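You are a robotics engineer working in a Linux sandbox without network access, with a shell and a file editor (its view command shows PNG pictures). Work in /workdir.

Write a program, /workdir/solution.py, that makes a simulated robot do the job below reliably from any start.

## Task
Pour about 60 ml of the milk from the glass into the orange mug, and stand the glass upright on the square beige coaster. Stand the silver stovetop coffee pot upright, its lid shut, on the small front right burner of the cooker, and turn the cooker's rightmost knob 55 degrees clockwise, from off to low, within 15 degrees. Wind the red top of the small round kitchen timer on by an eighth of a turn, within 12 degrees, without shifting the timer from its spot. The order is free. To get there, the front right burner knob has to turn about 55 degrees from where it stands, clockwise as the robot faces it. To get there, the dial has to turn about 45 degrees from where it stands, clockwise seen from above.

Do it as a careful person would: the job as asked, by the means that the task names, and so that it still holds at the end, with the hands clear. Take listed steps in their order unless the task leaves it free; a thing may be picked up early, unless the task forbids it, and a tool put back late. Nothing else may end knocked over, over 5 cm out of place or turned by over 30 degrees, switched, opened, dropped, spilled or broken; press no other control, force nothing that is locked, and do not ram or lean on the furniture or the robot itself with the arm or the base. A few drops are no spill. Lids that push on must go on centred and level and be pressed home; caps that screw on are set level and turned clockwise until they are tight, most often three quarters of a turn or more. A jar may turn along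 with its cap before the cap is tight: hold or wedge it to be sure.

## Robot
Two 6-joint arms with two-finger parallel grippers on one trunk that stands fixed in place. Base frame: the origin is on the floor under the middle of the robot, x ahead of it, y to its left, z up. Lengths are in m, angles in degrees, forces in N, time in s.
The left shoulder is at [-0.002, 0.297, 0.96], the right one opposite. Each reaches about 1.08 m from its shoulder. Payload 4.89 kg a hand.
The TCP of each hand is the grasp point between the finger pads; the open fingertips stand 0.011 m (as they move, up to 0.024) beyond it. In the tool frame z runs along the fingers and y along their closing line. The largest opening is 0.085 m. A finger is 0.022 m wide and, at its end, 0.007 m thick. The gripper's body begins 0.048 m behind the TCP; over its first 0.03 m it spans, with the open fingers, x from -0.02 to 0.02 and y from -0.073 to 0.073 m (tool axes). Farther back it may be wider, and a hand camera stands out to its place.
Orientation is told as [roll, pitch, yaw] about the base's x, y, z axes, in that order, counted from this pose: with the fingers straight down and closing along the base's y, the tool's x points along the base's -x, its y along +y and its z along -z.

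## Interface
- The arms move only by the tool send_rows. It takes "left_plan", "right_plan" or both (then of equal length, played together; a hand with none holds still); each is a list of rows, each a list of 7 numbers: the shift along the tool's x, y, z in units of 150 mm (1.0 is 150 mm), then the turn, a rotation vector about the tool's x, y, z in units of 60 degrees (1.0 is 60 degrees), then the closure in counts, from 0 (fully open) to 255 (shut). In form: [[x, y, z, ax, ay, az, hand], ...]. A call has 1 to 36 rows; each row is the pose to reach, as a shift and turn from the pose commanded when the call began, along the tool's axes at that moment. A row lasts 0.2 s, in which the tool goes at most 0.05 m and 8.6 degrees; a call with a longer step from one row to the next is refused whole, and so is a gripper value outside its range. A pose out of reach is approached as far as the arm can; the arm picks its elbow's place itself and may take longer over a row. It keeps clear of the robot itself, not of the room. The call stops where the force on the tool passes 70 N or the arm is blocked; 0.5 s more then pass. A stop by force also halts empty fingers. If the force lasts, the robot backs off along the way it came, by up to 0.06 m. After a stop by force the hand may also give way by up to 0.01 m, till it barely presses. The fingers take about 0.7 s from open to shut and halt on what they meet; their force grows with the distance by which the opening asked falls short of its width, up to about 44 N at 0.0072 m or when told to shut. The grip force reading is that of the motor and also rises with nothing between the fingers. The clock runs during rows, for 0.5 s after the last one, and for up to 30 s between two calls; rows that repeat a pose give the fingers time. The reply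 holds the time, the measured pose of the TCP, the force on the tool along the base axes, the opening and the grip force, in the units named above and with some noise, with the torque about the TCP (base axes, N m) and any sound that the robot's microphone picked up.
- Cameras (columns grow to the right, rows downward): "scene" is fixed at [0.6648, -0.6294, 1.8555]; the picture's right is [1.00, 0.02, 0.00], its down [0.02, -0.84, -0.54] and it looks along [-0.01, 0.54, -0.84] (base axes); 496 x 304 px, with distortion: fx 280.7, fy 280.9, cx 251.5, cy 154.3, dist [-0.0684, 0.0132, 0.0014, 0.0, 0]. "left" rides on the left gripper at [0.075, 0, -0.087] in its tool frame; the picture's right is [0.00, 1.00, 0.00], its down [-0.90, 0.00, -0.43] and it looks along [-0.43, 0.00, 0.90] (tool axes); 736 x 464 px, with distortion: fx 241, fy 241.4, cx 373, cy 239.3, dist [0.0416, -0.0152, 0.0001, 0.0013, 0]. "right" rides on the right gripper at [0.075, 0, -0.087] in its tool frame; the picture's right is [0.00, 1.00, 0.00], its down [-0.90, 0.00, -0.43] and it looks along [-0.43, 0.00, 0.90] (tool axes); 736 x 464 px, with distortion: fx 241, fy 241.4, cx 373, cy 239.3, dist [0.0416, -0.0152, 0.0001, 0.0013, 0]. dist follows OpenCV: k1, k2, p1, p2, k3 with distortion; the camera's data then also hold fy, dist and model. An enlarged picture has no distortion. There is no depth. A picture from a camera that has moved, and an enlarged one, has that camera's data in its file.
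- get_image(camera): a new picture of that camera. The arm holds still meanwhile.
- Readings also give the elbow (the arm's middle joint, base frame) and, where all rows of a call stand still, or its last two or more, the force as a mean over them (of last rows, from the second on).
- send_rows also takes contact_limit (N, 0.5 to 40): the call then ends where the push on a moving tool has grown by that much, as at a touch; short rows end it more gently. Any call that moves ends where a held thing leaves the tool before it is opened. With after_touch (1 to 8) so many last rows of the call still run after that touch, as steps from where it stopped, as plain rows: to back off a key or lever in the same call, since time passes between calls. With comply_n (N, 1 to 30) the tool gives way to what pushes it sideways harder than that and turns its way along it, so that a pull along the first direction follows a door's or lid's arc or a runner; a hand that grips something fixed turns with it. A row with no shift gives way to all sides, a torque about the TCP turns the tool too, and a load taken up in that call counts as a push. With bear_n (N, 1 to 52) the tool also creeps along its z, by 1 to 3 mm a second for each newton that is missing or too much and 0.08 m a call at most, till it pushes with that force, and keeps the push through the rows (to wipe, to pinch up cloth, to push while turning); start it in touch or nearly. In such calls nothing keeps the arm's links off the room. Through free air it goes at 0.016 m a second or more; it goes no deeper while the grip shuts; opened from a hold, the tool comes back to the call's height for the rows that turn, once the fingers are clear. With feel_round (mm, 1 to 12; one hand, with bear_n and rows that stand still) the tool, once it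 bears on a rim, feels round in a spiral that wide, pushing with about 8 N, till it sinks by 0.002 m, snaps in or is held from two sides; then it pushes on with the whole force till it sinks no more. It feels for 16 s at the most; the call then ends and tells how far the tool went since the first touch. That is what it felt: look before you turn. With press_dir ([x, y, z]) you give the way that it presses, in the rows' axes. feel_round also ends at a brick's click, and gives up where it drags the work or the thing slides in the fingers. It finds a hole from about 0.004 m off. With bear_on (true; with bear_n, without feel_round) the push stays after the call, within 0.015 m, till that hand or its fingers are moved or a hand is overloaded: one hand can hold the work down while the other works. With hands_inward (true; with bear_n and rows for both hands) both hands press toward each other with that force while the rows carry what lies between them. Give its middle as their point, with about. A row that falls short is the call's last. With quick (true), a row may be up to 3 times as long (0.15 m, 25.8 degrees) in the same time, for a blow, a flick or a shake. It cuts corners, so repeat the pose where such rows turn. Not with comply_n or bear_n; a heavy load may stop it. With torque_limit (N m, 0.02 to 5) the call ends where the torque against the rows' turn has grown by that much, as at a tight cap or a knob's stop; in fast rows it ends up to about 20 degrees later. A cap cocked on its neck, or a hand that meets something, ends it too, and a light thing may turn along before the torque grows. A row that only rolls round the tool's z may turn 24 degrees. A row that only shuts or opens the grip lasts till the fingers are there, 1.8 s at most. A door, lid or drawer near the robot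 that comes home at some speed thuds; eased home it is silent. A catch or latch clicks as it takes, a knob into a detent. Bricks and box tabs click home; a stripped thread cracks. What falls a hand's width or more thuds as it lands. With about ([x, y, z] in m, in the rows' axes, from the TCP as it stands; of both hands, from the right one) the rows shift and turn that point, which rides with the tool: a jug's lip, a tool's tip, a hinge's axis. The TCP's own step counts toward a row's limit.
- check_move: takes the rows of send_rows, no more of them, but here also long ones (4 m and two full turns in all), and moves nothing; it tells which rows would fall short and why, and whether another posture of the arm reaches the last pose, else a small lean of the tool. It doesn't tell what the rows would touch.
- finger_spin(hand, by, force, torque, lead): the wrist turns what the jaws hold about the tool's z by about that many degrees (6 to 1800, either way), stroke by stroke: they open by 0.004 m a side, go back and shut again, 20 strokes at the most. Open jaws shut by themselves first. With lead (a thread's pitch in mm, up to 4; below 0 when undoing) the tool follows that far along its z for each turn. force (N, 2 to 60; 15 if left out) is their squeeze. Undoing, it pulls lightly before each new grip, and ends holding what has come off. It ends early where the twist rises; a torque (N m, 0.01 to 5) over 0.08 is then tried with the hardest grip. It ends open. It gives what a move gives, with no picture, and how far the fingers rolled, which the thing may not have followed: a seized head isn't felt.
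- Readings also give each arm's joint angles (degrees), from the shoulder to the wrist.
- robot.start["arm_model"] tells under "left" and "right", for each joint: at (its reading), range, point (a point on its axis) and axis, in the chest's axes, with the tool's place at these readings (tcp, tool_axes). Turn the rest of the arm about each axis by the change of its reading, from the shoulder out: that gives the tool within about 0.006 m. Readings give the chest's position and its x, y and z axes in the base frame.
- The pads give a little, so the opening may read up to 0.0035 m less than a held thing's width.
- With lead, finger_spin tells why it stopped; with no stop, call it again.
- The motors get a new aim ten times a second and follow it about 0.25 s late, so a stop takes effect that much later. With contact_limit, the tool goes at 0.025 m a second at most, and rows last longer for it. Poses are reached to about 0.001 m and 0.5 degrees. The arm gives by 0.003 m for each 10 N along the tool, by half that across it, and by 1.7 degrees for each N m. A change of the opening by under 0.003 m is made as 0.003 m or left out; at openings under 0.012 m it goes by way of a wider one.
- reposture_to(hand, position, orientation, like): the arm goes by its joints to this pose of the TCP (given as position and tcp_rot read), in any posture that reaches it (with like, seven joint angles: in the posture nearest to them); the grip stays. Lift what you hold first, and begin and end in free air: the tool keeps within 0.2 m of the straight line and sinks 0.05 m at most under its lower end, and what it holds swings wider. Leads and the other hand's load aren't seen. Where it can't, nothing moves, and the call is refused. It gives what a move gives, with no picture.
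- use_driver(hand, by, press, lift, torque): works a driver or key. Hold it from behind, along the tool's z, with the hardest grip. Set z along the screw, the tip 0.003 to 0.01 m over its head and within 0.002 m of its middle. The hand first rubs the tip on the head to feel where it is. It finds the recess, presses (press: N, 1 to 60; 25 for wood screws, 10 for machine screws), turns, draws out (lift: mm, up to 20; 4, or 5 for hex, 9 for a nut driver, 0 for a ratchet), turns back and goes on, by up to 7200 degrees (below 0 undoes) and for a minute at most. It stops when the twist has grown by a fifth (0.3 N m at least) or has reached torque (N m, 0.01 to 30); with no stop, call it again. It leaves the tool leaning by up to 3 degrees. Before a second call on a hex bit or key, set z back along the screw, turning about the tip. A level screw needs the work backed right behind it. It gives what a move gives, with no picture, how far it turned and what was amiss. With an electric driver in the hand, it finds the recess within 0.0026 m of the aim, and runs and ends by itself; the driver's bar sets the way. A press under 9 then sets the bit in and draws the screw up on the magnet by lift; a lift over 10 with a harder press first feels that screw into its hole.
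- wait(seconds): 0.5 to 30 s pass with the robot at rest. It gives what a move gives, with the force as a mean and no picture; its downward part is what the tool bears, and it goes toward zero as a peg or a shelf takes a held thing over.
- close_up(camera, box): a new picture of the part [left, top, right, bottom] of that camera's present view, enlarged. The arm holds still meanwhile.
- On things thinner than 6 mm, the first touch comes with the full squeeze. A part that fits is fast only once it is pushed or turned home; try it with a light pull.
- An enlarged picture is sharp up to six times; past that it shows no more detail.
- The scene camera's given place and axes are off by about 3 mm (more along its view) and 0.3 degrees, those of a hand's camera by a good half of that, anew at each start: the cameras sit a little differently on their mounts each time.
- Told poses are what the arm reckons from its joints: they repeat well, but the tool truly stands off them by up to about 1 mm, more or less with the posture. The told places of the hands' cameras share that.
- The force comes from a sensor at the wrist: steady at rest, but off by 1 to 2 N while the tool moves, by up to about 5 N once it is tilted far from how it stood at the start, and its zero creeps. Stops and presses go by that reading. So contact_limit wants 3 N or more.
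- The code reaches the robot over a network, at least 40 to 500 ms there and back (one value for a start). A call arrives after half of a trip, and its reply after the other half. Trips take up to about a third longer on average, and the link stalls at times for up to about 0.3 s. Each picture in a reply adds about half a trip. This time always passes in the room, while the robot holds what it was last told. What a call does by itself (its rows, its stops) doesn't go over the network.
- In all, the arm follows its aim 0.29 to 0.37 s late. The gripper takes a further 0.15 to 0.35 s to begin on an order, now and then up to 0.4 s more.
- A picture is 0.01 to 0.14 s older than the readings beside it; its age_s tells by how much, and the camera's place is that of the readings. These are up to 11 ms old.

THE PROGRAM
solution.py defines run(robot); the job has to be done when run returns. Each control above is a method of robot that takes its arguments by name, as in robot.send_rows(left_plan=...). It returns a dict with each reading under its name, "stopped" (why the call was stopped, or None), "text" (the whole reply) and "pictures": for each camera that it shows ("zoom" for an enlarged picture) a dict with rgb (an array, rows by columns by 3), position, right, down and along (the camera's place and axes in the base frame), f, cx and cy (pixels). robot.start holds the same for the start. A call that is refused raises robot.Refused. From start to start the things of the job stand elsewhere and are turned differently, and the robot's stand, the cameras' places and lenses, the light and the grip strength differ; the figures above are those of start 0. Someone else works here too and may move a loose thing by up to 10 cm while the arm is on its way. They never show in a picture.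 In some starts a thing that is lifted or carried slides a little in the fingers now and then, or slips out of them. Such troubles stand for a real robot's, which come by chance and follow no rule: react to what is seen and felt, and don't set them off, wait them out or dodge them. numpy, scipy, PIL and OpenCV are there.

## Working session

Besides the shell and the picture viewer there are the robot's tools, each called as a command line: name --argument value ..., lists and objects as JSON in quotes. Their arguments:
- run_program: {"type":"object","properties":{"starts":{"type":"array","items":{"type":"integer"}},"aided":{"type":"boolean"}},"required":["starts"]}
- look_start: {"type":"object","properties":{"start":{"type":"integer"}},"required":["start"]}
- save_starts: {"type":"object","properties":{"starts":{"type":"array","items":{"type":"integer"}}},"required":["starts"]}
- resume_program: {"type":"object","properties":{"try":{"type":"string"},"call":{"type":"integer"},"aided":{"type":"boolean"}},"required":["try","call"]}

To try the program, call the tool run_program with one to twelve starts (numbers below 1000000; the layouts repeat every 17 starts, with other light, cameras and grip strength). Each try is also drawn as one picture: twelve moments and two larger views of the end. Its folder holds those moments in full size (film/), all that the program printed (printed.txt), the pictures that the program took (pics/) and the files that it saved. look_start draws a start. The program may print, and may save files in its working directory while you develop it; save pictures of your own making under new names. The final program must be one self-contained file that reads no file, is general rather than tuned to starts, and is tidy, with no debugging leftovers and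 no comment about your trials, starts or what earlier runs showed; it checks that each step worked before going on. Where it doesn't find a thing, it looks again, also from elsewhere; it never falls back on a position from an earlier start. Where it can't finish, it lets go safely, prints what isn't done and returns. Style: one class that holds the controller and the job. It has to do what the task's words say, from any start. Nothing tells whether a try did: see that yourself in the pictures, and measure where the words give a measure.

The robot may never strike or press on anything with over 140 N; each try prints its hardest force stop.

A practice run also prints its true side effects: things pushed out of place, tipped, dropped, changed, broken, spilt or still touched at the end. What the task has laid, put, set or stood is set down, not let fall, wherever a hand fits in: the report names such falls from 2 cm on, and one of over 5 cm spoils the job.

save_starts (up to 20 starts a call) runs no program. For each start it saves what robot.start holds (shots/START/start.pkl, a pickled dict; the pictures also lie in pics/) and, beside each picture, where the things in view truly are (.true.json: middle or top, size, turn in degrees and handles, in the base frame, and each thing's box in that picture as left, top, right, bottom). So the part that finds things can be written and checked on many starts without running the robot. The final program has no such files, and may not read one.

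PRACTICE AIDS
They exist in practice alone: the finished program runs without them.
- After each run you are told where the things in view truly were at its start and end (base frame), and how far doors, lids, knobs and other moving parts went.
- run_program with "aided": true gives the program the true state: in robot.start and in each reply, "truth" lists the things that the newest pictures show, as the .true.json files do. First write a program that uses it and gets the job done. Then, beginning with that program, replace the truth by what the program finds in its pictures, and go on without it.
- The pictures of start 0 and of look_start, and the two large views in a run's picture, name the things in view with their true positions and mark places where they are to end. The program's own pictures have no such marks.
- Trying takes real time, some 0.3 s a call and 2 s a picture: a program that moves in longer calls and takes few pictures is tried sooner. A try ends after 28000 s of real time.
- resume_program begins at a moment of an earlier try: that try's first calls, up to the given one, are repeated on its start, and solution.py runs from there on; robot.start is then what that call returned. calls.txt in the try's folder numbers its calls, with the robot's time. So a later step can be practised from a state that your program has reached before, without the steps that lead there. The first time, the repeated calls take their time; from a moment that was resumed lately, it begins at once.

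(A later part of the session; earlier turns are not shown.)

```bash
cd /workdir; cat dev/p_ctl.py
```

```text
class KitchenJob:
    """Controller for the two arms, and the job that they do."""

    def __init__(self, robot):
        self.robot = robot
        self.state = robot.start
        self.aim = {hand: self.pose(hand) for hand in HANDS}
        self.gap = {hand: OPEN for hand in HANDS}
        self.held = {}
        self.things = {}
        self.burner = None
        self.camera_error = {hand: np.zeros(3) for hand in HANDS}
        self.poured = 0.0

    # ---------------------------------------------------------------- moving

    def pose(self, hand):
        turn = Rotation.from_euler("xyz", self.state[hand + "_tcp_rot"], degrees=True)
        return frame(self.state[hand + "_position"], turn.as_matrix() @ FINGERS_DOWN)

    def sideways(self, hand):
        """Whether the wrist is in its posture for side grasps, and not in that for grasps from above."""
        return self.state[hand + "_joint angles"][5] < 0

    def rows(self, hand, poses):
        steps = np.linalg.inv(self.aim[hand]) @ poses
        turns = np.degrees(Rotation.from_matrix(steps[:, :3, :3]).as_rotvec())
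        closure = np.full(len(steps), round(255 * (1 - self.gap[hand] / OPEN)))
        return np.c_[steps[:, :3, 3] / 0.15, turns / 60, closure].tolist()

    def follow(self, hand, poses, **options):
        """Plays the poses, a row each. Returns why the arm was stopped, or None."""
        for part in np.array_split(poses, (len(poses) + 35) // 36):
            self.state = self.robot.send_rows(**{hand + "_plan": self.rows(hand, part)}, **options)
            self.aim[hand] = part[-1]
            astray = np.linalg.norm(self.pose(hand)[:3, 3] - part[-1][:3, 3])
            if self.state["stopped"] or options.get("bear_n") or astray > 0.006:
                self.aim[hand] = self.pose(hand)
            if self.state["stopped"]:
                return self.state["stopped"]
        return None

    def move(self, hand, *poses, limit=None, **pace):
        options = {"contact_limit": limit} if limit else {}
        return self.follow(hand, through([self.aim[hand], *poses], **pace), **options)

    def set_gap(self, hand, gap):
        self.gap[hand] = gap
        self.follow(hand, self.aim[hand][None])
        return self.state[hand + "_finger_gap"]

    def weigh(self, hand):
        """The downward force on the resting tool."""
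        self.state = self.robot.wait(seconds=0.8)
        return -self.state[hand + "_mean force"][2]

    def rest_pose(self, hand, sideways):
        side = 1 if hand == "left" else -1
        if sideways:
            return frame([0.56, 0.42 * side, 1.2], side_axes(-12 * side, 25))
        return frame([0.45, 0.22 * side - 0.05, 1.3], spin([0, 1, 0], -28) @ FINGERS_DOWN)

    def rest(self, hand, sideways=None):
        """Takes the hand to free air, and there into the wanted posture."""
        now = self.sideways(hand)
        self.travel(hand, self.rest_pose(hand, now))
        if sideways is not None and sideways != now:
            self.reposture(hand, sideways)

    def reposture(self, hand, sideways):
        goal = self.rest_pose(hand, sideways)
        joints = self.arm(hand, goal[None], sideways)[0][0]
        angles = Rotation.from_matrix(goal[:3, :3] @ FINGERS_DOWN).as_euler("xyz", degrees=True)
        self.state = self.robot.reposture_to(hand=hand, position=goal[:3, 3].tolist(), orientation=angles.tolist(),
                                             like=np.insert(joints, 2, 0.0).tolist())
        self.aim[hand] = self.pose(hand)
        if self.state["stopped"] or self.sideways(hand) != sideways:
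            raise RuntimeError(f"the {hand} arm did not change its posture")

    def travel(self, hand, goal, **near):
        """Goes to a pose by a way that is clear of everything known."""
        room, stations = self.route(hand, self.aim[hand], goal, **near)
        if room < 0:
            raise RuntimeError(f"the {hand} arm has no clear way")
        pace = dict(step=0.03, turn=7.0, eased=True) if hand in self.held else {}
        stop = self.move(hand, *stations, **pace)
        if stop:
            raise RuntimeError(f"the {hand} arm was stopped: {stop}")

    # -------------------------------------------------------------- planning

    def arm(self, hand, poses, sideways):
        """For each tool pose: the joint angles, the degrees left to a limit, and the arm as balls."""
        model = self.robot.start["arm_model"][hand]
        side = 1 if hand == "left" else -1
        base = np.array(model["point"][0]) + self.robot.start["chest position"]
        tool_x, tool_z = poses[:, :3, 0], poses[:, :3, 2]
        wrist = poses[:, :3, 3] - TOOL_LENGTH * tool_z - base
        span = np.hypot(wrist[:, 0], wrist[:, 1])
        pan = np.degrees(np.arctan2(wrist[:, 1], wrist[:, 0]) + side * np.arcsin(np.minimum(WRIST_OFFSET / span, 1)))
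        out, inward = heading(pan), heading(pan - 90 * side)
        bend = np.arccos(np.clip((tool_z * inward).sum(1), -1, 1)) * (-1 if sideways else 1)
        dip = np.arctan2(-(tool_z * out).sum(1) * np.sign(bend), -tool_z[:, 2] * np.sign(bend))
        link = np.cos(dip)[:, None] * out - np.sin(dip)[:, None] * UP
        joint = wrist - WRIST_LINK * link
        ahead, above = (joint * out).sum(1), joint[:, 2]
        cosine = (ahead ** 2 + above ** 2 - UPPER_ARM ** 2 - FOREARM ** 2) / (2 * UPPER_ARM * FOREARM)
        flex = np.arccos(np.clip(cosine, -1, 1))
        lean = np.arctan2(ahead, above) - np.arctan2(FOREARM * np.sin(flex), UPPER_ARM + FOREARM * np.cos(flex))
        roll = np.arctan2(side * (np.cross(tool_z, link) * tool_x).sum(1), -(link * tool_x).sum(1))
        angles = np.c_[-side * pan, np.degrees(np.c_[lean, flex, lean + flex - dip, bend, roll])]
        angles[:, 3] = (angles[:, 3] + 76) % 360 - 76
        low, high = np.delete(model["range"], 2, 0).T
        slack = np.c_[angles - low - 2, high - angles - 2, angles[:, 2] - 8, 74 - abs(abs(angles[:, 4]) - 90),
                      1000 * (span - WRIST_OFFSET - 0.025)].min(1)
        elbow = UPPER_ARM * (np.sin(lean)[:, None] * out + np.cos(lean)[:, None] * UP)
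        fore = joint - 0.127 * inward
        links = [(0.138 * inward, elbow + 0.138 * inward, 0.058, 8), (-0.15 * UP + 0 * out, 0 * out, 0.07, 2),
                 (elbow + 0.007 * inward, fore, 0.045, 9), (fore - 0.02 * inward, joint, 0.043, 4),
                 (joint, wrist + 0.015 * link, 0.043, 4), (wrist - 0.02 * tool_z, wrist + 0.09 * tool_z, 0.042, 4)]
        centres = np.concatenate([np.linspace(a, b, count, axis=1) for a, b, _, count in links], 1) + base
        return angles, slack, centres, np.concatenate([[radius] * count for _, _, radius, count in links])

    def body(self, hand, poses, sideways, gap):
        """Arm and hand as balls, and the room that is left to the arm's own limits and links."""
        _, slack, arm, arm_radii = self.arm(hand, poses, sideways)
        fingers = hand_balls(gap)
        centres = np.concatenate([arm, apply(poses, fingers[:, :3])], 1)
        radii = np.r_[arm_radii, fingers[:, 3]]
        room = 0.001 * slack
        for first, second in ((slice(0, 10), slice(23, 35)), (slice(10, 22), slice(31, 33))):
            apart = np.linalg.norm(centres[:, first, None] - centres[:, None, second], axis=-1)
            room = np.minimum(room, (apart - radii[first, None] - radii[second]).min((1, 2)))
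        return centres, radii, room

    def solids(self, names):
        """The named things as rows of (x, y, radius, foot, top) in the base frame."""
        rows = [np.zeros((0, 5))]
        for name in names:
            parts, pose = np.array(SOLIDS[name], float), self.things[name]
            rows.append(np.c_[apply(pose, parts[:, :3] * [1, 1, 0])[:, :2], parts[:, 2], parts[:, 3:] + pose[2, 3]])
        return np.concatenate(rows)

    @staticmethod
    def from_solids(centres, radii, solids):
        least = np.full(len(centres), 1.0)
        for x, y, radius, foot, top in solids:
            beside = np.hypot(centres[..., 0] - x, centres[..., 1] - y) - radius
            over = np.maximum(centres[..., 2] - top, foot - centres[..., 2])
            apart = np.hypot(np.maximum(beside, 0), np.maximum(over, 0)) + np.minimum(np.maximum(beside, over), 0)
            least = np.minimum(least, (apart - radii).min(1))
        return least

    def from_furniture(self, centres, radii, boxes):
        least = np.full(len(centres), 1.0)
        for low, high in boxes + self.burner * [1, 1, 0]:
            outside = np.maximum(low - centres, centres - high)
            apart = np.linalg.norm(np.maximum(outside, 0), axis=-1) + np.minimum(outside.max(-1), 0)
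            least = np.minimum(least, (apart - radii).min(1))
        return least

    def clearance(self, hand, poses, load=None, gap=None, ignore=(), touch=(), standing=False, at_panel=False):
        """The room left round the arm at each pose, in metres.

        load is a held thing's name and pose in the tool frame. Things in ignore do not count; of those in
        touch only the handle counts. standing lets the load meet its support, at_panel the fingers the cooker's panel.
        """
        load = load or self.held.get(hand)
        gap = self.gap[hand] if gap is None else gap
        centres, radii, room = self.body(hand, poses, self.sideways(hand), 0.07 if load else gap)
        carried = [name for name, _ in self.held.values()] + ([load[0]] if load else [])
        others = [name for name in self.things if name not in (*ignore, *touch, *carried)]
        handles = [self.solids([name])[[part[0] > 0 for part in SOLIDS[name]]] for name in touch]
        solids = np.concatenate([self.solids(others), *handles])
        boxes = np.delete(FURNITURE, [3, 4], 0) if at_panel else FURNITURE
        room = np.minimum(room, self.from_solids(centres, radii, solids))
        room = np.minimum(room, self.from_furniture(centres, radii, boxes))
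        other = HANDS[hand == "left"]
        there, sizes, _ = self.body(other, self.aim[other][None], self.sideways(other), OPEN)
        apart = np.linalg.norm(centres[:, 6:35:2, None] - there[0, 6:35:2], axis=-1)
        room = np.minimum(room, (apart - radii[6:35:2, None] - sizes[6:35:2]).min((1, 2)) - 0.03)
        if load:
            balls = load_balls(load[0])
            centres = apply(poses @ load[1], balls[:, :3])
            solids = self.solids([name for name in others if not (standing and name == "coaster")])
            room = np.minimum(room, self.from_solids(centres, balls[:, 3], solids))
            room = np.minimum(room, self.from_furniture(centres, balls[:, 3], FURNITURE[3 if standing else 0:]))
        return room

    def route(self, hand, start, goal, **near):
        """The lowest way between two poses that leaves good room: its least room, and its stations."""
        enough = min(0.025, self.clearance(hand, np.array([start, goal]), **near).min() - 0.002)
        ways = [[goal]]
        for height in (0.02, 0.05, 0.08, 0.11, 0.14, 0.18, 0.22, 0.26, 0.3):
            if COUNTER + 0.06 + height > min(start[2, 3], goal[2, 3]):
                first, last = (shifted(pose, UP * max(COUNTER + 0.06 + height - pose[2, 3], 0)) for pose in (start, goal))
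                ways.append([first, last, goal])
        for way in ways[:0:-2]:
            middle = line(way[0], way[1], step=0.01)
            middle = middle[len(middle) // 2]
            ways += [[way[0], shifted(middle, [by, 0, 0]), *way[1:]] for by in (0.1, -0.1)]
        best = (-1.0, None)
        for way in ways:
            room = self.clearance(hand, through([start, *way], step=0.02), **near).min()
            if room > best[0]:
                best = (room, way)
            if room >= enough:
                break
        return best

    @staticmethod
    def merit(room):
        """Rises steeply with the first centimetres of room, and hardly after."""
        return 1 - np.exp(-np.clip(room, -0.05, 1) / 0.012)

    def choose(self, hand, entries, rooms, costs, start=None, **near):
        """The index of the best candidate whose entry pose can be got to, and its worth; None if there is none."""
        worth = self.merit(rooms) - costs
        for index in np.argsort(-worth)[:12]:
            if rooms[index] > 0.003 and (start is None or self.route(hand, start, entries[index], **near)[0] > 0.002):
                return index, worth[index]
        return None, -np.inf

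    def bearing(self, hand, point):
        """The azimuth in which the arm reaches most easily for a point."""
        base = self.robot.start["arm_model"][hand]["point"][0]
        return np.degrees(np.arctan2(point[1] - base[1], point[0] - base[0]))

    def grasp_pose(self, name, azimuth, pitch):
        axes = side_axes(azimuth, pitch)
        height = POT_WAIST if name == "pot" else GLASS_GRIP
        return frame(self.things[name][:3, 3] + UP * height + (0.004 if name == "pot" else 0.0) * axes[..., 2], axes)

    def plan_grasp(self, hand, name, pitch, start=None):
        """The best azimuth for a side grasp, and its worth."""
        easy = self.bearing(hand, self.things[name][:3, 3])
        azimuths = easy + np.arange(-85, 86, 5.0)
        grasps = self.grasp_pose(name, azimuths, pitch)
        rooms = np.min([self.clearance(hand, backed(grasps, by), gap=OPEN, touch=[name])
                        for by in (0, 0.025, 0.05, 0.08, 0.12)], 0)
        index, worth = self.choose(hand, backed(grasps, 0.12), rooms, 0.0015 * abs(azimuths - easy), start, gap=OPEN)
        return (None if index is None else azimuths[index]), worth

    def plan_set_down(self, hand, load, spot, start=None):
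        """The best tool pose for standing the load on a spot, and its worth."""
        turns = np.arange(0, 360, 5.0)
        poses = frame(spot, spin(UP, turns)) @ np.linalg.inv(load[1])
        azimuths = np.degrees(np.arctan2(poses[:, 1, 2], poses[:, 0, 2]))
        off = abs((azimuths - self.bearing(hand, spot) + 180) % 360 - 180)
        poses, off = poses[off < 95], off[off < 95]
        rooms = [self.clearance(hand, shifted(poses, UP * by), load=load, standing=True) for by in (0, 0.03)]
        held, self.held = self.held, {}
        rooms += [self.clearance(hand, backed(poses, by), gap=OPEN, ignore=[load[0]]) for by in (0, 0.04, 0.085)]
        self.held = held
        index, worth = self.choose(hand, shifted(poses, UP * 0.025), np.min(rooms, 0), 0.0015 * off, start, load=load)
        return (None if index is None else poses[index]), worth

    def pour_poses(self, grip, azimuth, towards, tilts, onset):
        """Tool poses that tip the glass toward an azimuth, its lip low over the mug from well before the onset."""
        way = heading(towards)
        held = np.linalg.inv(grip)
        upright = spin(UP, azimuth - np.degrees(np.arctan2(held[1, 2], held[0, 2])))
        axes = spin(np.cross(UP, way), tilts) @ upright
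        lip = upright.T @ way * outer_radius(GLASS_TOP) + UP * GLASS_TOP
        short = 0.014 + 0.06 * np.clip(1 - tilts / (onset - 12), 0, 1)
        spots = self.things["mug"][:3, 3] + UP * (MUG_TOP + 0.02) - short[:, None] * way
        poses = frame(spots - axes @ lip, axes) @ held
        glass, fingers = load_balls("glass"), hand_balls(0.063)
        centres = apply(poses, np.r_[apply(grip, glass[:, :3]), fingers[:, :3]])
        keep = np.r_[glass[:, 3], fingers[:, 3]] + 0.01
        lift = np.zeros(len(tilts))
        for x, y, radius, _, top in self.solids(["mug"]):
            beside = np.maximum(np.hypot(centres[..., 0] - x, centres[..., 1] - y) - radius, 0)
            need = top + np.sqrt(np.maximum(keep ** 2 - beside ** 2, 0)) - centres[..., 2]
            lift = np.maximum(lift, np.where(beside < keep, need, 0).max(1))
        lift = np.maximum.accumulate(lift[::-1])[::-1]
        return shifted(poses, lift[:, None] * UP), lift

    def plan_pour(self, hand, grip, milk, amount, start=None):
        """The best tool azimuth and direction for pouring, and their worth."""
        onset, end = tilt_that_keeps(milk), tilt_that_keeps(milk - amount) + 4
        tilts = np.r_[0, np.linspace(onset / 3, end, 6)]
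        easy = self.bearing(hand, self.things["mug"][:3, 3])
        options = [(easy + by, easy + by + side) for by in np.arange(-50, 51, 10.0) for side in (90, 65, 40, -40, -65, -90)]
        plans = [self.pour_poses(grip, *option, tilts, onset) for option in options]
        poses = np.array([plan[0] for plan in plans])
        rooms = self.clearance(hand, poses.reshape(-1, 4, 4), load=("glass", grip), ignore=["mug"])
        rooms = rooms.reshape(len(options), -1).min(1)
        glass = self.things["glass"][:3, 3] if start is None else start[:3, 3]
        costs = np.array([0.001 * abs(azimuth - easy) + 4 * np.interp(onset, tilts, plan[1])
                          + 0.002 * (90 - abs(towards - azimuth)) + 0.5 * np.linalg.norm((plan[0][0, :3, 3] - glass)[:2])
                          for (azimuth, towards), plan in zip(options, plans)])
        index, worth = self.choose(hand, poses[:, 0], rooms, costs, start, load=("glass", grip))
        return (None if index is None else options[index]), worth

    def plan_knob(self, hand, knob, start=None):
        """The best tool pose for holding the knob's bar, or None."""
        options = np.array([(azimuth, pitch) for azimuth in (0,) for pitch in (0, 8, 16, 24, 32)], float)
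        axes = side_axes(*options.T)
        grasps = frame(knob + [0.0115, 0, 0] - (0.024 + 0.011 * np.tan(np.radians(options[:, 1:]))) * axes[..., 2], axes)
        rooms = np.min([self.clearance(hand, backed(self.turned(grasps, knob, [1, 0, 0], turn), by), gap=0.035, at_panel=True)
                        for turn, by in ((0, 0.06), (0, 0), (20, 0), (40, 0), (60, 0), (60, 0.05))], 0)
        index, _ = self.choose(hand, backed(grasps, 0.06), rooms, 0.008 * options[:, 1], start, gap=0.035)
        return None if index is None else grasps[index]

    @staticmethod
    def turned(pose, pivot, axis, degrees):
        turn = spin(axis, degrees)
        return frame(pivot - turn @ pivot, turn) @ pose
```

```bash
cd /workdir; cat dev/x_truth.py dev/x_exp1.py dev/x_survey.py dev/plan_test.py dev/geo.py dev/mont.py
```

```text
import pickle
def truth_things(T):
    out={}
    for n,k,off in (('glass','milk glass',0),('mug','mug',0.0195),('pot','stovetop coffee pot',0.019),('timer','kitchen timer',0),('coaster','coaster',0),('shaker','salt shaker',0)):
        if k in T:
            p=np.array(T[k]['centre'])-off*heading(T[k]['yaw']); p[2]=T[k]['foot_top_z'][0]
            out[n]=frame(p,spin(UP,T[k]['yaw']))
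    return out
def project(pic, P):
    P = np.asarray(P, float) - pic['position']
    z = P @ pic['along']; x = P @ pic['right'] / z; y = P @ pic['down'] / z
    d = pic.get('dist')
    if d is not None:
        r2 = x*x+y*y; k = 1 + d[0]*r2 + d[1]*r2*r2 + d[4]*r2**3
        x, y = x*k + 2*d[2]*x*y + d[3]*(r2+2*x*x), y*k + d[2]*(r2+2*y*y) + 2*d[3]*x*y
    return np.stack([pic['f']*x+pic['cx'], pic.get('fy', pic['f'])*y+pic['cy']], -1)
class Dev(KitchenJob):
    def snap(self, cam, tag, P=None, size=0.07):
        r = self.robot.get_image(camera=cam); pic = r['pictures'][cam]
        if P is not None:
            c = project(pic, P); half = size*pic['f']/((P-pic['position'])@pic['along'])
            W, H = pic['rgb'].shape[1], pic['rgb'].shape[0]
            if 0<c[0]<W and 0<c[1]<H and half>0: self.robot.close_up(camera=cam, box=[int(max(0, c[0]-half)), int(max(0, c[1]-half)), int(min(W, c[0]+half)), int(min(H, c[1]+half))])
        print('snap', cam, tag, self.state['t'])
        return {t['name']: t for t in r['truth']}
    def rep(self, hand, tag, *names):
        s = self.state
        print(tag, 't', s['t'], s['stopped'], s[hand+'_position'], 'err', np.round((self.pose(hand)-self.aim[hand])[:3,3]*1000,1), 'F', s[hand+'_wrist_force'], s.get(hand+'_mean force'), 'M', s[hand+'_wrist_torque'], 'gap', s[hand+'_finger_gap'], s[hand+'_grip_force'], [l for l in s['text'].split('\n') if not l.startswith(('left', 'right', 'chest', 't:'))])
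        for t in s.get('truth', []):
            if t['name'] in names: print('    ', {k: v for k, v in t.items() if k in ('name','centre','yaw','tilt','now','foot_top_z') or k not in ('size','handles','axis','pivot','moves','shut_open')})
def run(robot):
    j = Dev(robot); T = {t['name']: t for t in robot.start['truth']}
    j.things = truth_things(T); j.burner = np.array(T['front right burner']['top'])
    for h in HANDS: j.move(h, j.rest_pose(h, False))
    for h in HANDS: j.things.update(truth_things(j.snap(h, 'survey')))
    j.reposture('right', True); j.reposture('left', True)
    h = 'left'
    j.snap('left', 'rest'); j.snap('right', 'rest')
    az, w = j.plan_grasp(h, 'pot', 8, j.aim[h]); g = j.grasp_pose('pot', az, 8)
    j.travel(h, backed(g, 0.12)); j.rep(h, 'pre')
    j.snap(h, 'pre')
    j.move(h, backed(g, 0.065)); j.snap(h, 'near')
    j.move(h, g, limit=4); j.rep(h, 'at', 'stovetop coffee pot'); j.snap(h, 'at')
    w0 = j.weigh(h)
    j.set_gap(h, 0.0); j.rep(h, 'shut', 'stovetop coffee pot'); j.snap(h, 'shut')
    load = ('pot', np.linalg.inv(g) @ j.things['pot']); j.held[h] = load
    j.move(h, shifted(g, UP*0.03), step=0.02); print('weight', j.weigh(h)-w0); j.rep(h, 'lifted', 'stovetop coffee pot'); j.snap(h, 'lifted')
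    j.move('right', frame([0.68, -0.25, 1.06], side_axes(45, 5))); j.snap('right', 'side', j.things['pot'][:3, 3]+UP*0.11-[0.05,0,0], 0.13); j.move('right', j.rest_pose('right', True))
    p, w = j.plan_set_down(h, load, j.burner, j.aim[h])
    j.travel(h, shifted(p, UP*0.025)); j.rep(h, 'over', 'stovetop coffee pot'); j.snap(h, 'over')
    j.move(h, shifted(p, -UP*0.008), limit=5, step=0.004); j.rep(h, 'down', 'stovetop coffee pot'); print('weight', j.weigh(h)-w0)
    j.set_gap(h, OPEN); del j.held[h]; j.things['pot'] = p @ load[1]; j.rep(h, 'open', 'stovetop coffee pot')
    j.move(h, backed(j.aim[h], 0.085), step=0.02); j.rep(h, 'back', 'stovetop coffee pot'); j.snap(h, 'placed')
    # knob
    knob = j.burner + KNOB_FROM_BURNER
    j.gap[h] = 0.035
    k = j.plan_knob(h, knob, j.aim[h])
    j.travel(h, backed(k, 0.06)); j.snap(h, 'knob', knob, 0.04)
    j.move(h, k, limit=4); j.rep(h, 'knob at'); j.snap(h, 'knob at')
    j.set_gap(h, 0.0); j.rep(h, 'knob shut', 'front right burner knob')
    for a in (20, 40, 55):
        j.follow(h, j.turned(k, knob, [1, 0, 0], np.linspace(a-15, a, 4))); j.rep(h, 'turn %d' % a, 'front right burner knob')
    j.set_gap(h, 0.035); j.move(h, backed(j.aim[h], 0.06)); j.rep(h, 'knob off', 'front right burner knob'); j.snap(h, 'knob done', knob, 0.04)
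    j.gap[h] = OPEN
    j.rest(h); j.travel(h, frame([0.72, 0.2, 1.2], side_axes(-35, 20)))
    # glass
    h = 'right'
    az, w = j.plan_grasp(h, 'glass', 14, j.aim[h]); g = j.grasp_pose('glass', az, 14)
    c = j.things['glass'][:3, 3]+UP*0.05
    j.travel(h, backed(g, 0.12)); j.snap(h, 'pre', c)
    j.move(h, backed(g, 0.06)); j.snap(h, 'near')
    j.move(h, g, limit=4); j.rep(h, 'at', 'milk glass'); w0 = j.weigh(h)
    j.set_gap(h, 0.0); j.rep(h, 'shut', 'milk glass'); j.snap(h, 'shut')
    grip = np.linalg.inv(g) @ j.things['glass']; j.held[h] = ('glass', grip)
    j.move(h, shifted(g, UP*0.025), step=0.02, eased=True); print('weight', j.weigh(h)-w0); j.rep(h, 'lifted', 'milk glass'); j.snap(h, 'lifted')
    o, w = j.plan_pour(h, grip, 150, 60, j.aim[h]); print(o)
    milk = 150
    for n in range(3):
        onset, end = tilt_that_keeps(milk), tilt_that_keeps(milk-20)
        tilts = np.r_[np.arange(0, onset-6, 4.0), np.arange(onset-6, end, 1.0), end]
        P, lift = j.pour_poses(grip, *o, tilts, onset)
        j.travel(h, P[0]); 
        if n == 0:
            print('weight', j.weigh(h)); j.snap(h, 'before pour', (P[0]@grip)[:3, 3]+UP*0.08, 0.05)
        j.follow(h, P[1:]); j.rep(h, 'tilted %.1f %.1f' % (onset, end), 'milk glass', 'mug')
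        j.snap(h, 'pouring')
        j.snap('left', 'pouring', j.things['mug'][:3, 3]+UP*0.12, 0.12)
        for i in range(3): j.weigh(h); j.rep(h, 'hold')
        back = np.r_[np.arange(end, 0, -4.0), 0]
        j.follow(h, j.pour_poses(grip, *o, back, onset)[0]); j.weigh(h)
        print('weight', j.weigh(h)); j.rep(h, 'upright', 'milk glass'); j.snap(h, 'after pour', (P[0]@grip)[:3, 3]+UP*0.08, 0.05)
        milk -= 20
    spot = j.things['coaster'][:3, 3]+UP*COASTER_TOP
    p, w = j.plan_set_down(h, j.held[h], spot, j.aim[h])
    j.travel(h, shifted(p, UP*0.025)); j.rep(h, 'over', 'milk glass'); j.snap(h, 'over')
    j.move(h, shifted(p, -UP*0.008), limit=4, step=0.004); j.rep(h, 'down', 'milk glass'); j.weigh(h); j.rep(h, 'down')
    j.set_gap(h, OPEN); del j.held[h]; j.things['glass'] = p @ grip
    j.move(h, backed(j.aim[h], 0.12), step=0.02); j.rep(h, 'back', 'milk glass'); j.snap(h, 'placed', spot+UP*0.05)
    j.rest(h, False)
    # timer
    tc = j.things['timer'][:3, 3]
    g = frame(tc+UP*DIAL_GRIP, spin(UP, 80) @ FINGERS_DOWN)
    j.travel(h, backed(g, 0.1)); j.snap(h, 'timer', tc+UP*0.04, 0.045)
    j.move(h, g, step=0.02); j.set_gap(h, 0.0); j.rep(h, 'shut', 'dial', 'kitchen timer')
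    j.follow(h, np.array([j.aim[h]]*5), bear_n=15); j.rep(h, 'press', 'dial', 'kitchen timer')
    g2 = j.aim[h]
    j.follow(h, j.turned(g2, tc, UP, -np.r_[0, 0, np.linspace(0, 46, 12), 46]), bear_n=15); j.rep(h, 'turned', 'dial', 'kitchen timer')
    j.set_gap(h, OPEN); j.rep(h, 'open', 'dial', 'kitchen timer')
    j.move(h, backed(g, 0.1)); j.snap(h, 'timer', tc+UP*0.04, 0.045); j.rep(h, 'done', 'dial', 'kitchen timer')
    j.rest(h)
def run(robot):
    j = Dev(robot); T = {t['name']: t for t in robot.start['truth']}
    j.burner = np.array(T['front right burner']['top'])
    L = {h: line(j.aim[h], j.rest_pose(h, False)) for h in HANDS}; n = max(len(v) for v in L.values())
    L = {h: np.concatenate([v, [v[-1]]*(n+1-len(v))]) for h, v in L.items()}
    j.state = robot.send_rows(**{h+'_plan': j.rows(h, L[h]) for h in HANDS})
    for h in HANDS: j.aim[h] = j.pose(h)
    corners = np.array([[x, y, z] for x in (-0.15, 0.43) for y in (-0.88, -0.12) for z in (0.91, 1.02)]) + j.burner*[1, 1, 0]
    out = {}
    for cam in ('left', 'right', 'scene'):
        r = robot.get_image(camera=cam); pic = r['pictures'][cam]; T.update({t['name']: t for t in r['truth']})
        uv = project(pic, corners); H, W = pic['rgb'].shape[:2]
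        lo, hi = np.maximum(uv.min(0), 0), np.minimum(uv.max(0), [W, H])
        r = robot.close_up(camera=cam, box=[int(v) for v in (*lo, *hi)]); T.update({t['name']: t for t in r['truth']})
    pic = robot.get_image(camera='right')['pictures']['right']
    j.things = truth_things(T)
    for n, p in j.things.items():
        P = p[:3, 3] + UP*SOLIDS[n][0][4]/2 + UP*(0.075 if n == 'pot' else 0)
        c = project(pic, P); half = (0.12 if n == 'pot' else 0.085)*pic['f']/((P-pic['position'])@pic['along'])
        robot.close_up(camera='right', box=[int(max(0, c[0]-half)), int(max(0, c[1]-half)), int(min(736, c[0]+half)), int(min(464, c[1]+half))])
    pickle.dump({'truth': T, 'state': {k: v for k, v in j.state.items() if k != 'pictures'}}, open('truth.pkl', 'wb'))
import pickle, json, time, sys, types
exec(open('dev/p_head.py').read()+open('dev/p_ctl.py').read())
def truth_things(T):
    out={}
    for n,k,off in (('glass','milk glass',0),('mug','mug',0.0195),('pot','stovetop coffee pot',0.019),('timer','kitchen timer',0),('coaster','coaster',0),('shaker','salt shaker',0)):
        if k in T:
            p=np.array(T[k]['centre'])-off*heading(T[k]['yaw']); p[2]=T[k]['foot_top_z'][0]
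            out[n]=frame(p,spin(UP,T[k]['yaw']))
    return out
def mk(s):
    d=pickle.load(open(f'shots/{s}/start.pkl','rb')); T={}
    for c in ['scene','left','right']:
        for t in json.load(open(f'shots/{s}/pics/000_{c}.true.json'))['things']: T.setdefault(t['name'],t)
    j=KitchenJob(types.SimpleNamespace(start=d)); j.state=dict(d)
    j.things=truth_things(T); j.burner=np.array(T['front right burner']['top'])
    for h in HANDS:
        j.aim[h]=j.rest_pose(h,True); j.state[h+'_joint angles']=[0,0,0,0,0,-90,0]
    return j
if __name__=='__main__':
  np.set_printoptions(precision=3,suppress=True)
  for s in range(17):
    j=mk(s); t0=time.time(); print('---',s)
    for pitch in (4,8):
        az,w=j.plan_grasp('left','pot',pitch,j.aim['left'])
        if az is None: print('pot none',pitch); continue
        g=j.grasp_pose('pot',az,pitch); load=('pot',np.linalg.inv(g)@j.things['pot'])
        p,w2=j.plan_set_down('left',load,j.burner,shifted(g,UP*0.03))
        print('pot',pitch,round(az),round(w,2),None if p is None else round(np.degrees(np.arctan2(p[1,2],p[0,2]))),round(w2,2))
    j.things['pot']=p@load[1]
    k=j.plan_knob('left',j.burner+KNOB_FROM_BURNER,j.aim['left']); print('knob',None if k is None else k[:3,2])
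    for pitch in (10,17,24):
        az,w=j.plan_grasp('right','glass',pitch,j.aim['right'])
        if az is None: print('glass none',pitch); continue
        g=j.grasp_pose('glass',az,pitch); grip=np.linalg.inv(g)@j.things['glass']
        o,w1=j.plan_pour('right',grip,150,60,shifted(g,UP*0.025))
        st=None; lift=None
        if o is not None:
            P,lift=j.pour_poses(grip,*o,np.array([0,20,35,47,55,62.]),47); st=P[0]
        p,w2=j.plan_set_down('right',('glass',grip),j.things['coaster'][:3,3]+UP*COASTER_TOP,st)
        print('glass',pitch,round(az),round(w,2),o and np.round(o),round(w1,2),lift,None if p is None else round(np.degrees(np.arctan2(p[1,2],p[0,2]))),round(w2,2))
    print(round(time.time()-t0,1))
import json, cv2, numpy as np, sys
sys.path.insert(0,'/workdir/dev')
from base import *
def load(path):
    p=json.load(open(path[:-4]+'.json'))
    for k in ('position','right','down','along','dist'):
        if k in p: p[k]=np.array(p[k],float)
    p['rgb']=cv2.imread(path)[:,:,::-1].copy(); return p
def ray(pic,uv):
    uv=np.array(uv,float).reshape(-1,1,2)
    K=np.array([[pic['f'],0,pic['cx']],[0,pic.get('fy',pic['f']),pic['cy']],[0,0,1]])
    n=cv2.undistortPoints(uv,K,pic.get('dist',np.zeros(5))).reshape(-1,2)
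    d=n[:,:1]*pic['right']+n[:,1:]*pic['down']+pic['along']
    return d/np.linalg.norm(d,axis=1,keepdims=True)
def onplane(pic,uv,axis,val):
    d=ray(pic,uv); return pic['position']+d*((val-pic['position'][axis])/d[:,axis])[:,None]
def draw(pic,curves,scale=1,flip=False):
    im=cv2.resize(pic['rgb'][:,:,::-1].copy(),None,fx=scale,fy=scale,interpolation=cv2.INTER_CUBIC)
    for c in curves:
        c=np.array(c,float)
        if len(c)==2: c=np.linspace(c[0],c[1],80)
        z=(c-pic['position'])@pic['along']; 
        n=np.linalg.norm(c-pic['position'],axis=1)
        c=c[z>0.35*n]
        if len(c)<1: continue
        for u in (project(pic,c)+0.5)*scale-0.5:
            if 0<=u[0]<im.shape[1]-1 and 0<=u[1]<im.shape[0]-1: im[int(round(u[1])),int(round(u[0]))]=(0,255,0)
    return im[::-1,::-1].copy() if flip else im
import sys,cv2,numpy as np
def mont(files,out,cols=2,flip=False,scale=1.0):
    ims=[cv2.imread(f) if isinstance(f,str) else f for f in files]
    H=max(i.shape[0] for i in ims); W=max(i.shape[1] for i in ims)
    L=[]
    for f,i in zip(files,ims):
        if flip: i=i[::-1,::-1]
        c=np.zeros((H,W,3),np.uint8); c[:i.shape[0],:i.shape[1]]=i
        if isinstance(f,str): cv2.putText(c,'/'.join(f.split('/')[-3:]),(5,15),0,0.5,(0,255,255),1)
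        L.append(c)
    while len(L)%cols: L.append(np.zeros((H,W,3),np.uint8))
    m=np.vstack([np.hstack(L[i:i+cols]) for i in range(0,len(L),cols)])
    if scale!=1: m=cv2.resize(m,None,fx=scale,fy=scale,interpolation=cv2.INTER_AREA)
    cv2.imwrite(out,m)
if __name__=='__main__':
    a=sys.argv[1:]; flip='-f' in a; a=[x for x in a if x!='-f']
    mont(a[3:],a[0],int(a[1]),flip,float(a[2]))
```

```bash
cd /workdir; ls runs/005_start0 runs/005_start0/pics | head -120; cat runs/005_start0/printed.txt | cut -c1-400 | sed -n 40,110p
```

```text
runs/005_start0:
calls.txt
film
film.png
pics
printed.txt
solution.py

runs/005_start0/pics:
000_left.json
000_left.png
000_right.json
000_right.png
000_scene.json
000_scene.png
003_left.json
003_left.png
004_right.json
004_right.png
008_left.json
008_left.png
009_right.json
009_right.png
012_left.json
012_left.png
014_left.json
014_left.png
017_left.json
017_left.png
020_left.json
020_left.png
024_left.json
024_left.png
027_right.json
027_right.png
028_zoom.json
028_zoom.png
032_left.json
032_left.png
038_left.json
038_left.png
041_left.json
041_left.png
042_zoom.json
042_zoom.png
044_left.json
044_left.png
053_left.json
053_left.png
054_zoom.json
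054_zoom.png
060_right.json
060_right.png
061_zoom.json
061_zoom.png
063_right.json
063_right.png
068_right.json
068_right.png
072_right.json
072_right.png
076_right.json
076_right.png
077_zoom.json
077_zoom.png
080_right.json
080_right.png
081_left.json
081_left.png
082_zoom.json
082_zoom.png
091_right.json
091_right.png
092_zoom.json
092_zoom.png
096_right.json
096_right.png
097_left.json
097_left.png
098_zoom.json
098_zoom.png
106_right.json
106_right.png
107_zoom.json
107_zoom.png
111_right.json
111_right.png
112_left.json
112_left.png
113_zoom.json
113_zoom.png
121_right.json
121_right.png
122_zoom.json
122_zoom.png
125_right.json
125_right.png
130_right.json
130_right.png
131_zoom.json
131_zoom.png
136_right.json
136_right.png
138_zoom.json
138_zoom.png
146_right.json
146_right.png
147_zoom.json
147_zoom.png
     {'name': 'front right burner knob', 'centre': [1.005, 0.16, 1.05], 'now': 55.1}
knob off t 71.6 None [0.9185, 0.1505, 1.057] err [-0.3  0.3  0.2] F [0.3, 0.9, -1.5] None M [0.1, -0.26, -0.07] gap 0.0347 0.1 []
     {'name': 'front right burner knob', 'centre': [1.005, 0.16, 1.05], 'now': 49.6}
snap left knob done 71.6
snap right pre 83.1
snap right near 85.5
at t 89.2 None [0.9585, -0.2634, 0.9561] err [-1.5  1.6  0.1] F [0.2, 3.7, -3.6] None M [0.09, -0.49, -0.32] gap 0.0851 0.1 []
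     {'name': 'milk glass', 'centre': [0.96, -0.265, 0.96], 'yaw': 173.0, 'tilt': 0, 'foot_top_z': [0.91, 1.01]}
shut t 93.2 None [0.9584, -0.2637, 0.9566] err [-1.6  1.3  0.6] F [0.3, 3.9, -3.5] [0.22, 3.69, -3.46] M [0.09, -0.46, -0.35] gap 0.0634 43.7 []
     {'name': 'milk glass', 'centre': [0.96, -0.264, 0.96], 'yaw': 174.0, 'tilt': 0, 'foot_top_z': [0.91, 1.01]}
snap right shut 93.2
weight 3.5800000000000005
lifted t 96.9 None [0.959, -0.2637, 0.9812] err [-1.   1.3  0.2] F [0.8, 4.0, -7.2] [0.64, 3.84, -7.23] M [0.11, -0.5, -0.31] gap 0.0634 43.3 []
     {'name': 'milk glass', 'centre': [0.96, -0.264, 0.985], 'yaw': 174.0, 'tilt': 0, 'foot_top_z': [0.935, 1.035]}
snap right lifted 96.9
(np.float64(11.211702110968034), np.float64(101.21170211096803))
weight 7.37
snap right before pour 101.5
tilted 47.8 53.4 t 108.0 None [0.9868, -0.1398, 1.0641] err [-1.8  1.5  0.3] F [3.1, 3.5, -7.7] None M [-0.08, -0.59, -0.41] gap 0.0634 43.7 []
     {'name': 'milk glass', 'centre': [0.988, -0.138, 1.066], 'yaw': 168.0, 'tilt': 54, 'foot_top_z': [0.999, 1.134]}
     {'name': 'mug', 'centre': [0.956, -0.074, 0.958], 'yaw': -154.0, 'tilt': 0, 'foot_top_z': [0.91, 1.005]}
snap right pouring 108.0
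snap left pouring 108.0
hold t 111.2 None [0.987, -0.1399, 1.0637] err [-1.6  1.4 -0.1] F [3.0, 3.7, -7.3] [2.95, 3.63, -7.32] M [-0.09, -0.56, -0.43] gap 0.0634 43.1 []
hold t 112.8 None [0.987, -0.1399, 1.0637] err [-1.6  1.4 -0.1] F [2.8, 3.6, -7.5] [2.94, 3.63, -7.32] M [-0.08, -0.58, -0.42] gap 0.0634 43.0 []
hold t 114.4 None [0.987, -0.1399, 1.0637] err [-1.6  1.4 -0.1] F [3.0, 3.6, -7.4] [2.92, 3.6, -7.31] M [-0.08, -0.59, -0.41] gap 0.0634 44.1 []
weight 7.02
upright t 121.7 None [0.993, -0.1695, 1.0018] err [-1.4  1.4  0.2] F [2.0, 3.9, -7.1] [1.78, 3.95, -7.02] M [-0.04, -0.51, -0.38] gap 0.0634 43.2 []
     {'name': 'milk glass', 'centre': [0.994, -0.17, 1.005], 'yaw': 155.0, 'tilt': 0, 'foot_top_z': [0.955, 1.056]}
snap right after pour 121.7
tilted 53.4 57.9 t 129.7 None [0.9869, -0.1397, 1.065] err [-1.7  1.8 -0.1] F [3.0, 3.8, -7.2] None M [-0.08, -0.58, -0.46] gap 0.0634 43.1 []
     {'name': 'milk glass', 'centre': [0.988, -0.138, 1.067], 'yaw': 171.0, 'tilt': 58, 'foot_top_z': [1.001, 1.133]}
     {'name': 'mug', 'centre': [0.956, -0.074, 0.958], 'yaw': -154.0, 'tilt': 0, 'foot_top_z': [0.91, 1.005]}
snap right pouring 129.7
snap left pouring 129.7
hold t 132.7 None [0.9869, -0.1397, 1.0649] err [-1.7  1.8 -0.2] F [3.0, 3.7, -7.3] [3.2, 3.58, -7.29] M [-0.08, -0.59, -0.44] gap 0.0634 43.2 []
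hold t 134.4 None [0.9869, -0.1397, 1.0649] err [-1.7  1.8 -0.2] F [3.2, 3.7, -7.4] [3.17, 3.57, -7.27] M [-0.09, -0.61, -0.44] gap 0.0634 43.9 []
hold t 136.0 None [0.9869, -0.1397, 1.0649] err [-1.7  1.8 -0.2] F [3.1, 3.5, -7.3] [3.16, 3.57, -7.27] M [-0.09, -0.59, -0.4] gap 0.0634 43.3 []
weight 6.87
upright t 143.4 None [0.9931, -0.1696, 1.0017] err [-1.3  1.3  0.1] F [1.4, 4.1, -6.8] [1.67, 3.99, -6.87] M [-0.07, -0.51, -0.43] gap 0.0634 43.2 []
     {'name': 'milk glass', 'centre': [0.994, -0.17, 1.005], 'yaw': 156.0, 'tilt': 0, 'foot_top_z': [0.955, 1.055]}
snap right after pour 143.4
tilted 57.9 61.9 t 151.8 None [0.987, -0.139, 1.0657] err [-1.6  2.4 -0. ] F [3.1, 3.7, -7.2] None M [-0.08, -0.59, -0.43] gap 0.0634 43.2 []
     {'name': 'milk glass', 'centre': [0.988, -0.137, 1.068], 'yaw': 173.0, 'tilt': 62, 'foot_top_z': [1.003, 1.133]}
     {'name': 'mug', 'centre': [0.956, -0.074, 0.958], 'yaw': -154.0, 'tilt': 0, 'foot_top_z': [0.91, 1.005]}
snap right pouring 151.8
snap left pouring 151.8
hold t 154.9 None [0.9871, -0.1391, 1.0656] err [-1.5  2.3 -0.1] F [3.2, 3.6, -7.5] [3.16, 3.71, -7.48] M [-0.07, -0.65, -0.43] gap 0.0634 43.6 []
hold t 156.5 None [0.9871, -0.1391, 1.0657] err [-1.5  2.3 -0. ] F [3.2, 3.8, -7.5] [3.14, 3.7, -7.47] M [-0.08, -0.66, -0.46] gap 0.0634 42.9 []
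hold t 158.1 None [0.9871, -0.1391, 1.0657] err [-1.5  2.3 -0. ] F [3.1, 3.8, -7.4] [3.15, 3.66, -7.45] M [-0.08, -0.64, -0.46] gap 0.0634 42.7 []
weight 6.85
upright t 165.7 None [0.9933, -0.1689, 1.0014] err [-1.1  2.  -0.2] F [2.1, 3.9, -6.8] [1.87, 3.93, -6.85] M [-0.03, -0.51, -0.36] gap 0.0634 43.6 []
     {'name': 'milk glass', 'centre': [0.995, -0.169, 1.005], 'yaw': 155.0, 'tilt': 0, 'foot_top_z': [0.955, 1.055]}
snap right after pour 165.7
over t 171.5 None [0.7313, -0.392, 0.9885] err [-0.7  0.   0.5] F [1.2, 3.9, -6.7] None M [0.05, -0.49, -0.33] gap 0.0634 43.5 []
     {'name': 'milk glass', 'centre': [0.732, -0.392, 0.992], 'yaw': 166.0, 'tilt': 0, 'foot_top_z': [0.941, 1.042]}
snap right over 171.5
down t 174.6 stopped in row 9 (right hand): the force on the tool changed by as much as was asked; the commanded pose now lies on the row's line, as far along as the tool got [0.7316, -0.3919, 0.9639] err [0. 0. 0.] F [1.1, 3.7, -6.2] None M [0.04, -0.44, -0.33] gap 0.0634 43.9 ["stopped in row 9 (right hand): the force on the tool changed by as much as was asked; the commanded pose now lies on th
     {'name': 'milk glass', 'centre': [0.733, -0.392, 0.967], 'yaw': 166.0, 'tilt': 0, 'foot_top_z': [0.917, 1.017]}
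down t 176.2 None [0.7316, -0.3918, 0.9637] err [ 0.   0.1 -0.2] F [1.0, 3.6, -4.6] [1.0, 3.67, -4.71] M [0.08, -0.46, -0.33] gap 0.0634 42.4 []
back t 179.9 None [0.6232, -0.4352, 0.9931] err [-0.3  0.1  0.4] F [1.0, 3.7, -3.8] None M [0.07, -0.51, -0.32] gap 0.0851 0.1 []
     {'name': 'milk glass', 'centre': [0.733, -0.392, 0.967], 'yaw': 166.0, 'tilt': 0, 'foot_top_z': [0.917, 1.017]}
snap right placed 179.9
snap right timer 190.2
shut t 195.4 None [0.6899, -0.2799, 0.967] err [-1.1 -0.9 -1. ] F [-0.4, 0.1, 0.2] [-0.12, -0.06, 0.26] M [-0.01, -0.05, 0.01] gap 0.0617 43.3 []
     {'name': 'dial', 'centre': [0.69, -0.279, 0.958], 'now': 0.0}
     {'name': 'kitchen timer', 'centre': [0.69, -0.279, 0.927], 'yaw': -5.0, 'tilt': 0, 'foot_top_z': [0.91, 0.945]}
press t 197.4 None [0.69, -0.2799, 0.967] err [0. 0. 0.] F [-2.5, -0.5, 14.8] [-2.38, -0.56, 14.07] M [0.0, 0.14, 0.02] gap 0.0617 43.4 []
     {'name': 'dial', 'centre': [0.69, -0.279, 0.958], 'now': 0.0}
     {'name': 'kitchen timer', 'centre': [0.69, -0.279, 0.927], 'yaw': -5.0, 'tilt': 0, 'foot_top_z': [0.91, 0.944]}
turned t 201.4 None [0.6893, -0.2791, 0.9671] err [0. 0. 0.] F [-3.2, -0.3, 14.7] None M [-0.02, 0.12, 0.03] gap 0.0617 43.9 []
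```

```bash
cd /workdir; ls runs/006_start1/pics; python3 dev/mont.py /tmp/m.png 2 1 runs/005_start0/pics/080_right.png runs/005_start0/pics/082_zoom.png runs/005_start0/pics/098_zoom.png runs/005_start0/pics/113_zoom.png
```

```text
000_left.json
000_left.png
000_right.json
000_right.png
000_scene.json
000_scene.png
002_left.json
002_left.png
003_zoom.json
003_zoom.png
004_right.json
004_right.png
005_zoom.json
005_zoom.png
006_scene.json
006_scene.png
007_zoom.json
007_zoom.png
008_right.json
008_right.png
009_zoom.json
009_zoom.png
010_zoom.json
010_zoom.png
011_zoom.json
011_zoom.png
012_zoom.json
012_zoom.png
013_zoom.json
013_zoom.png
```

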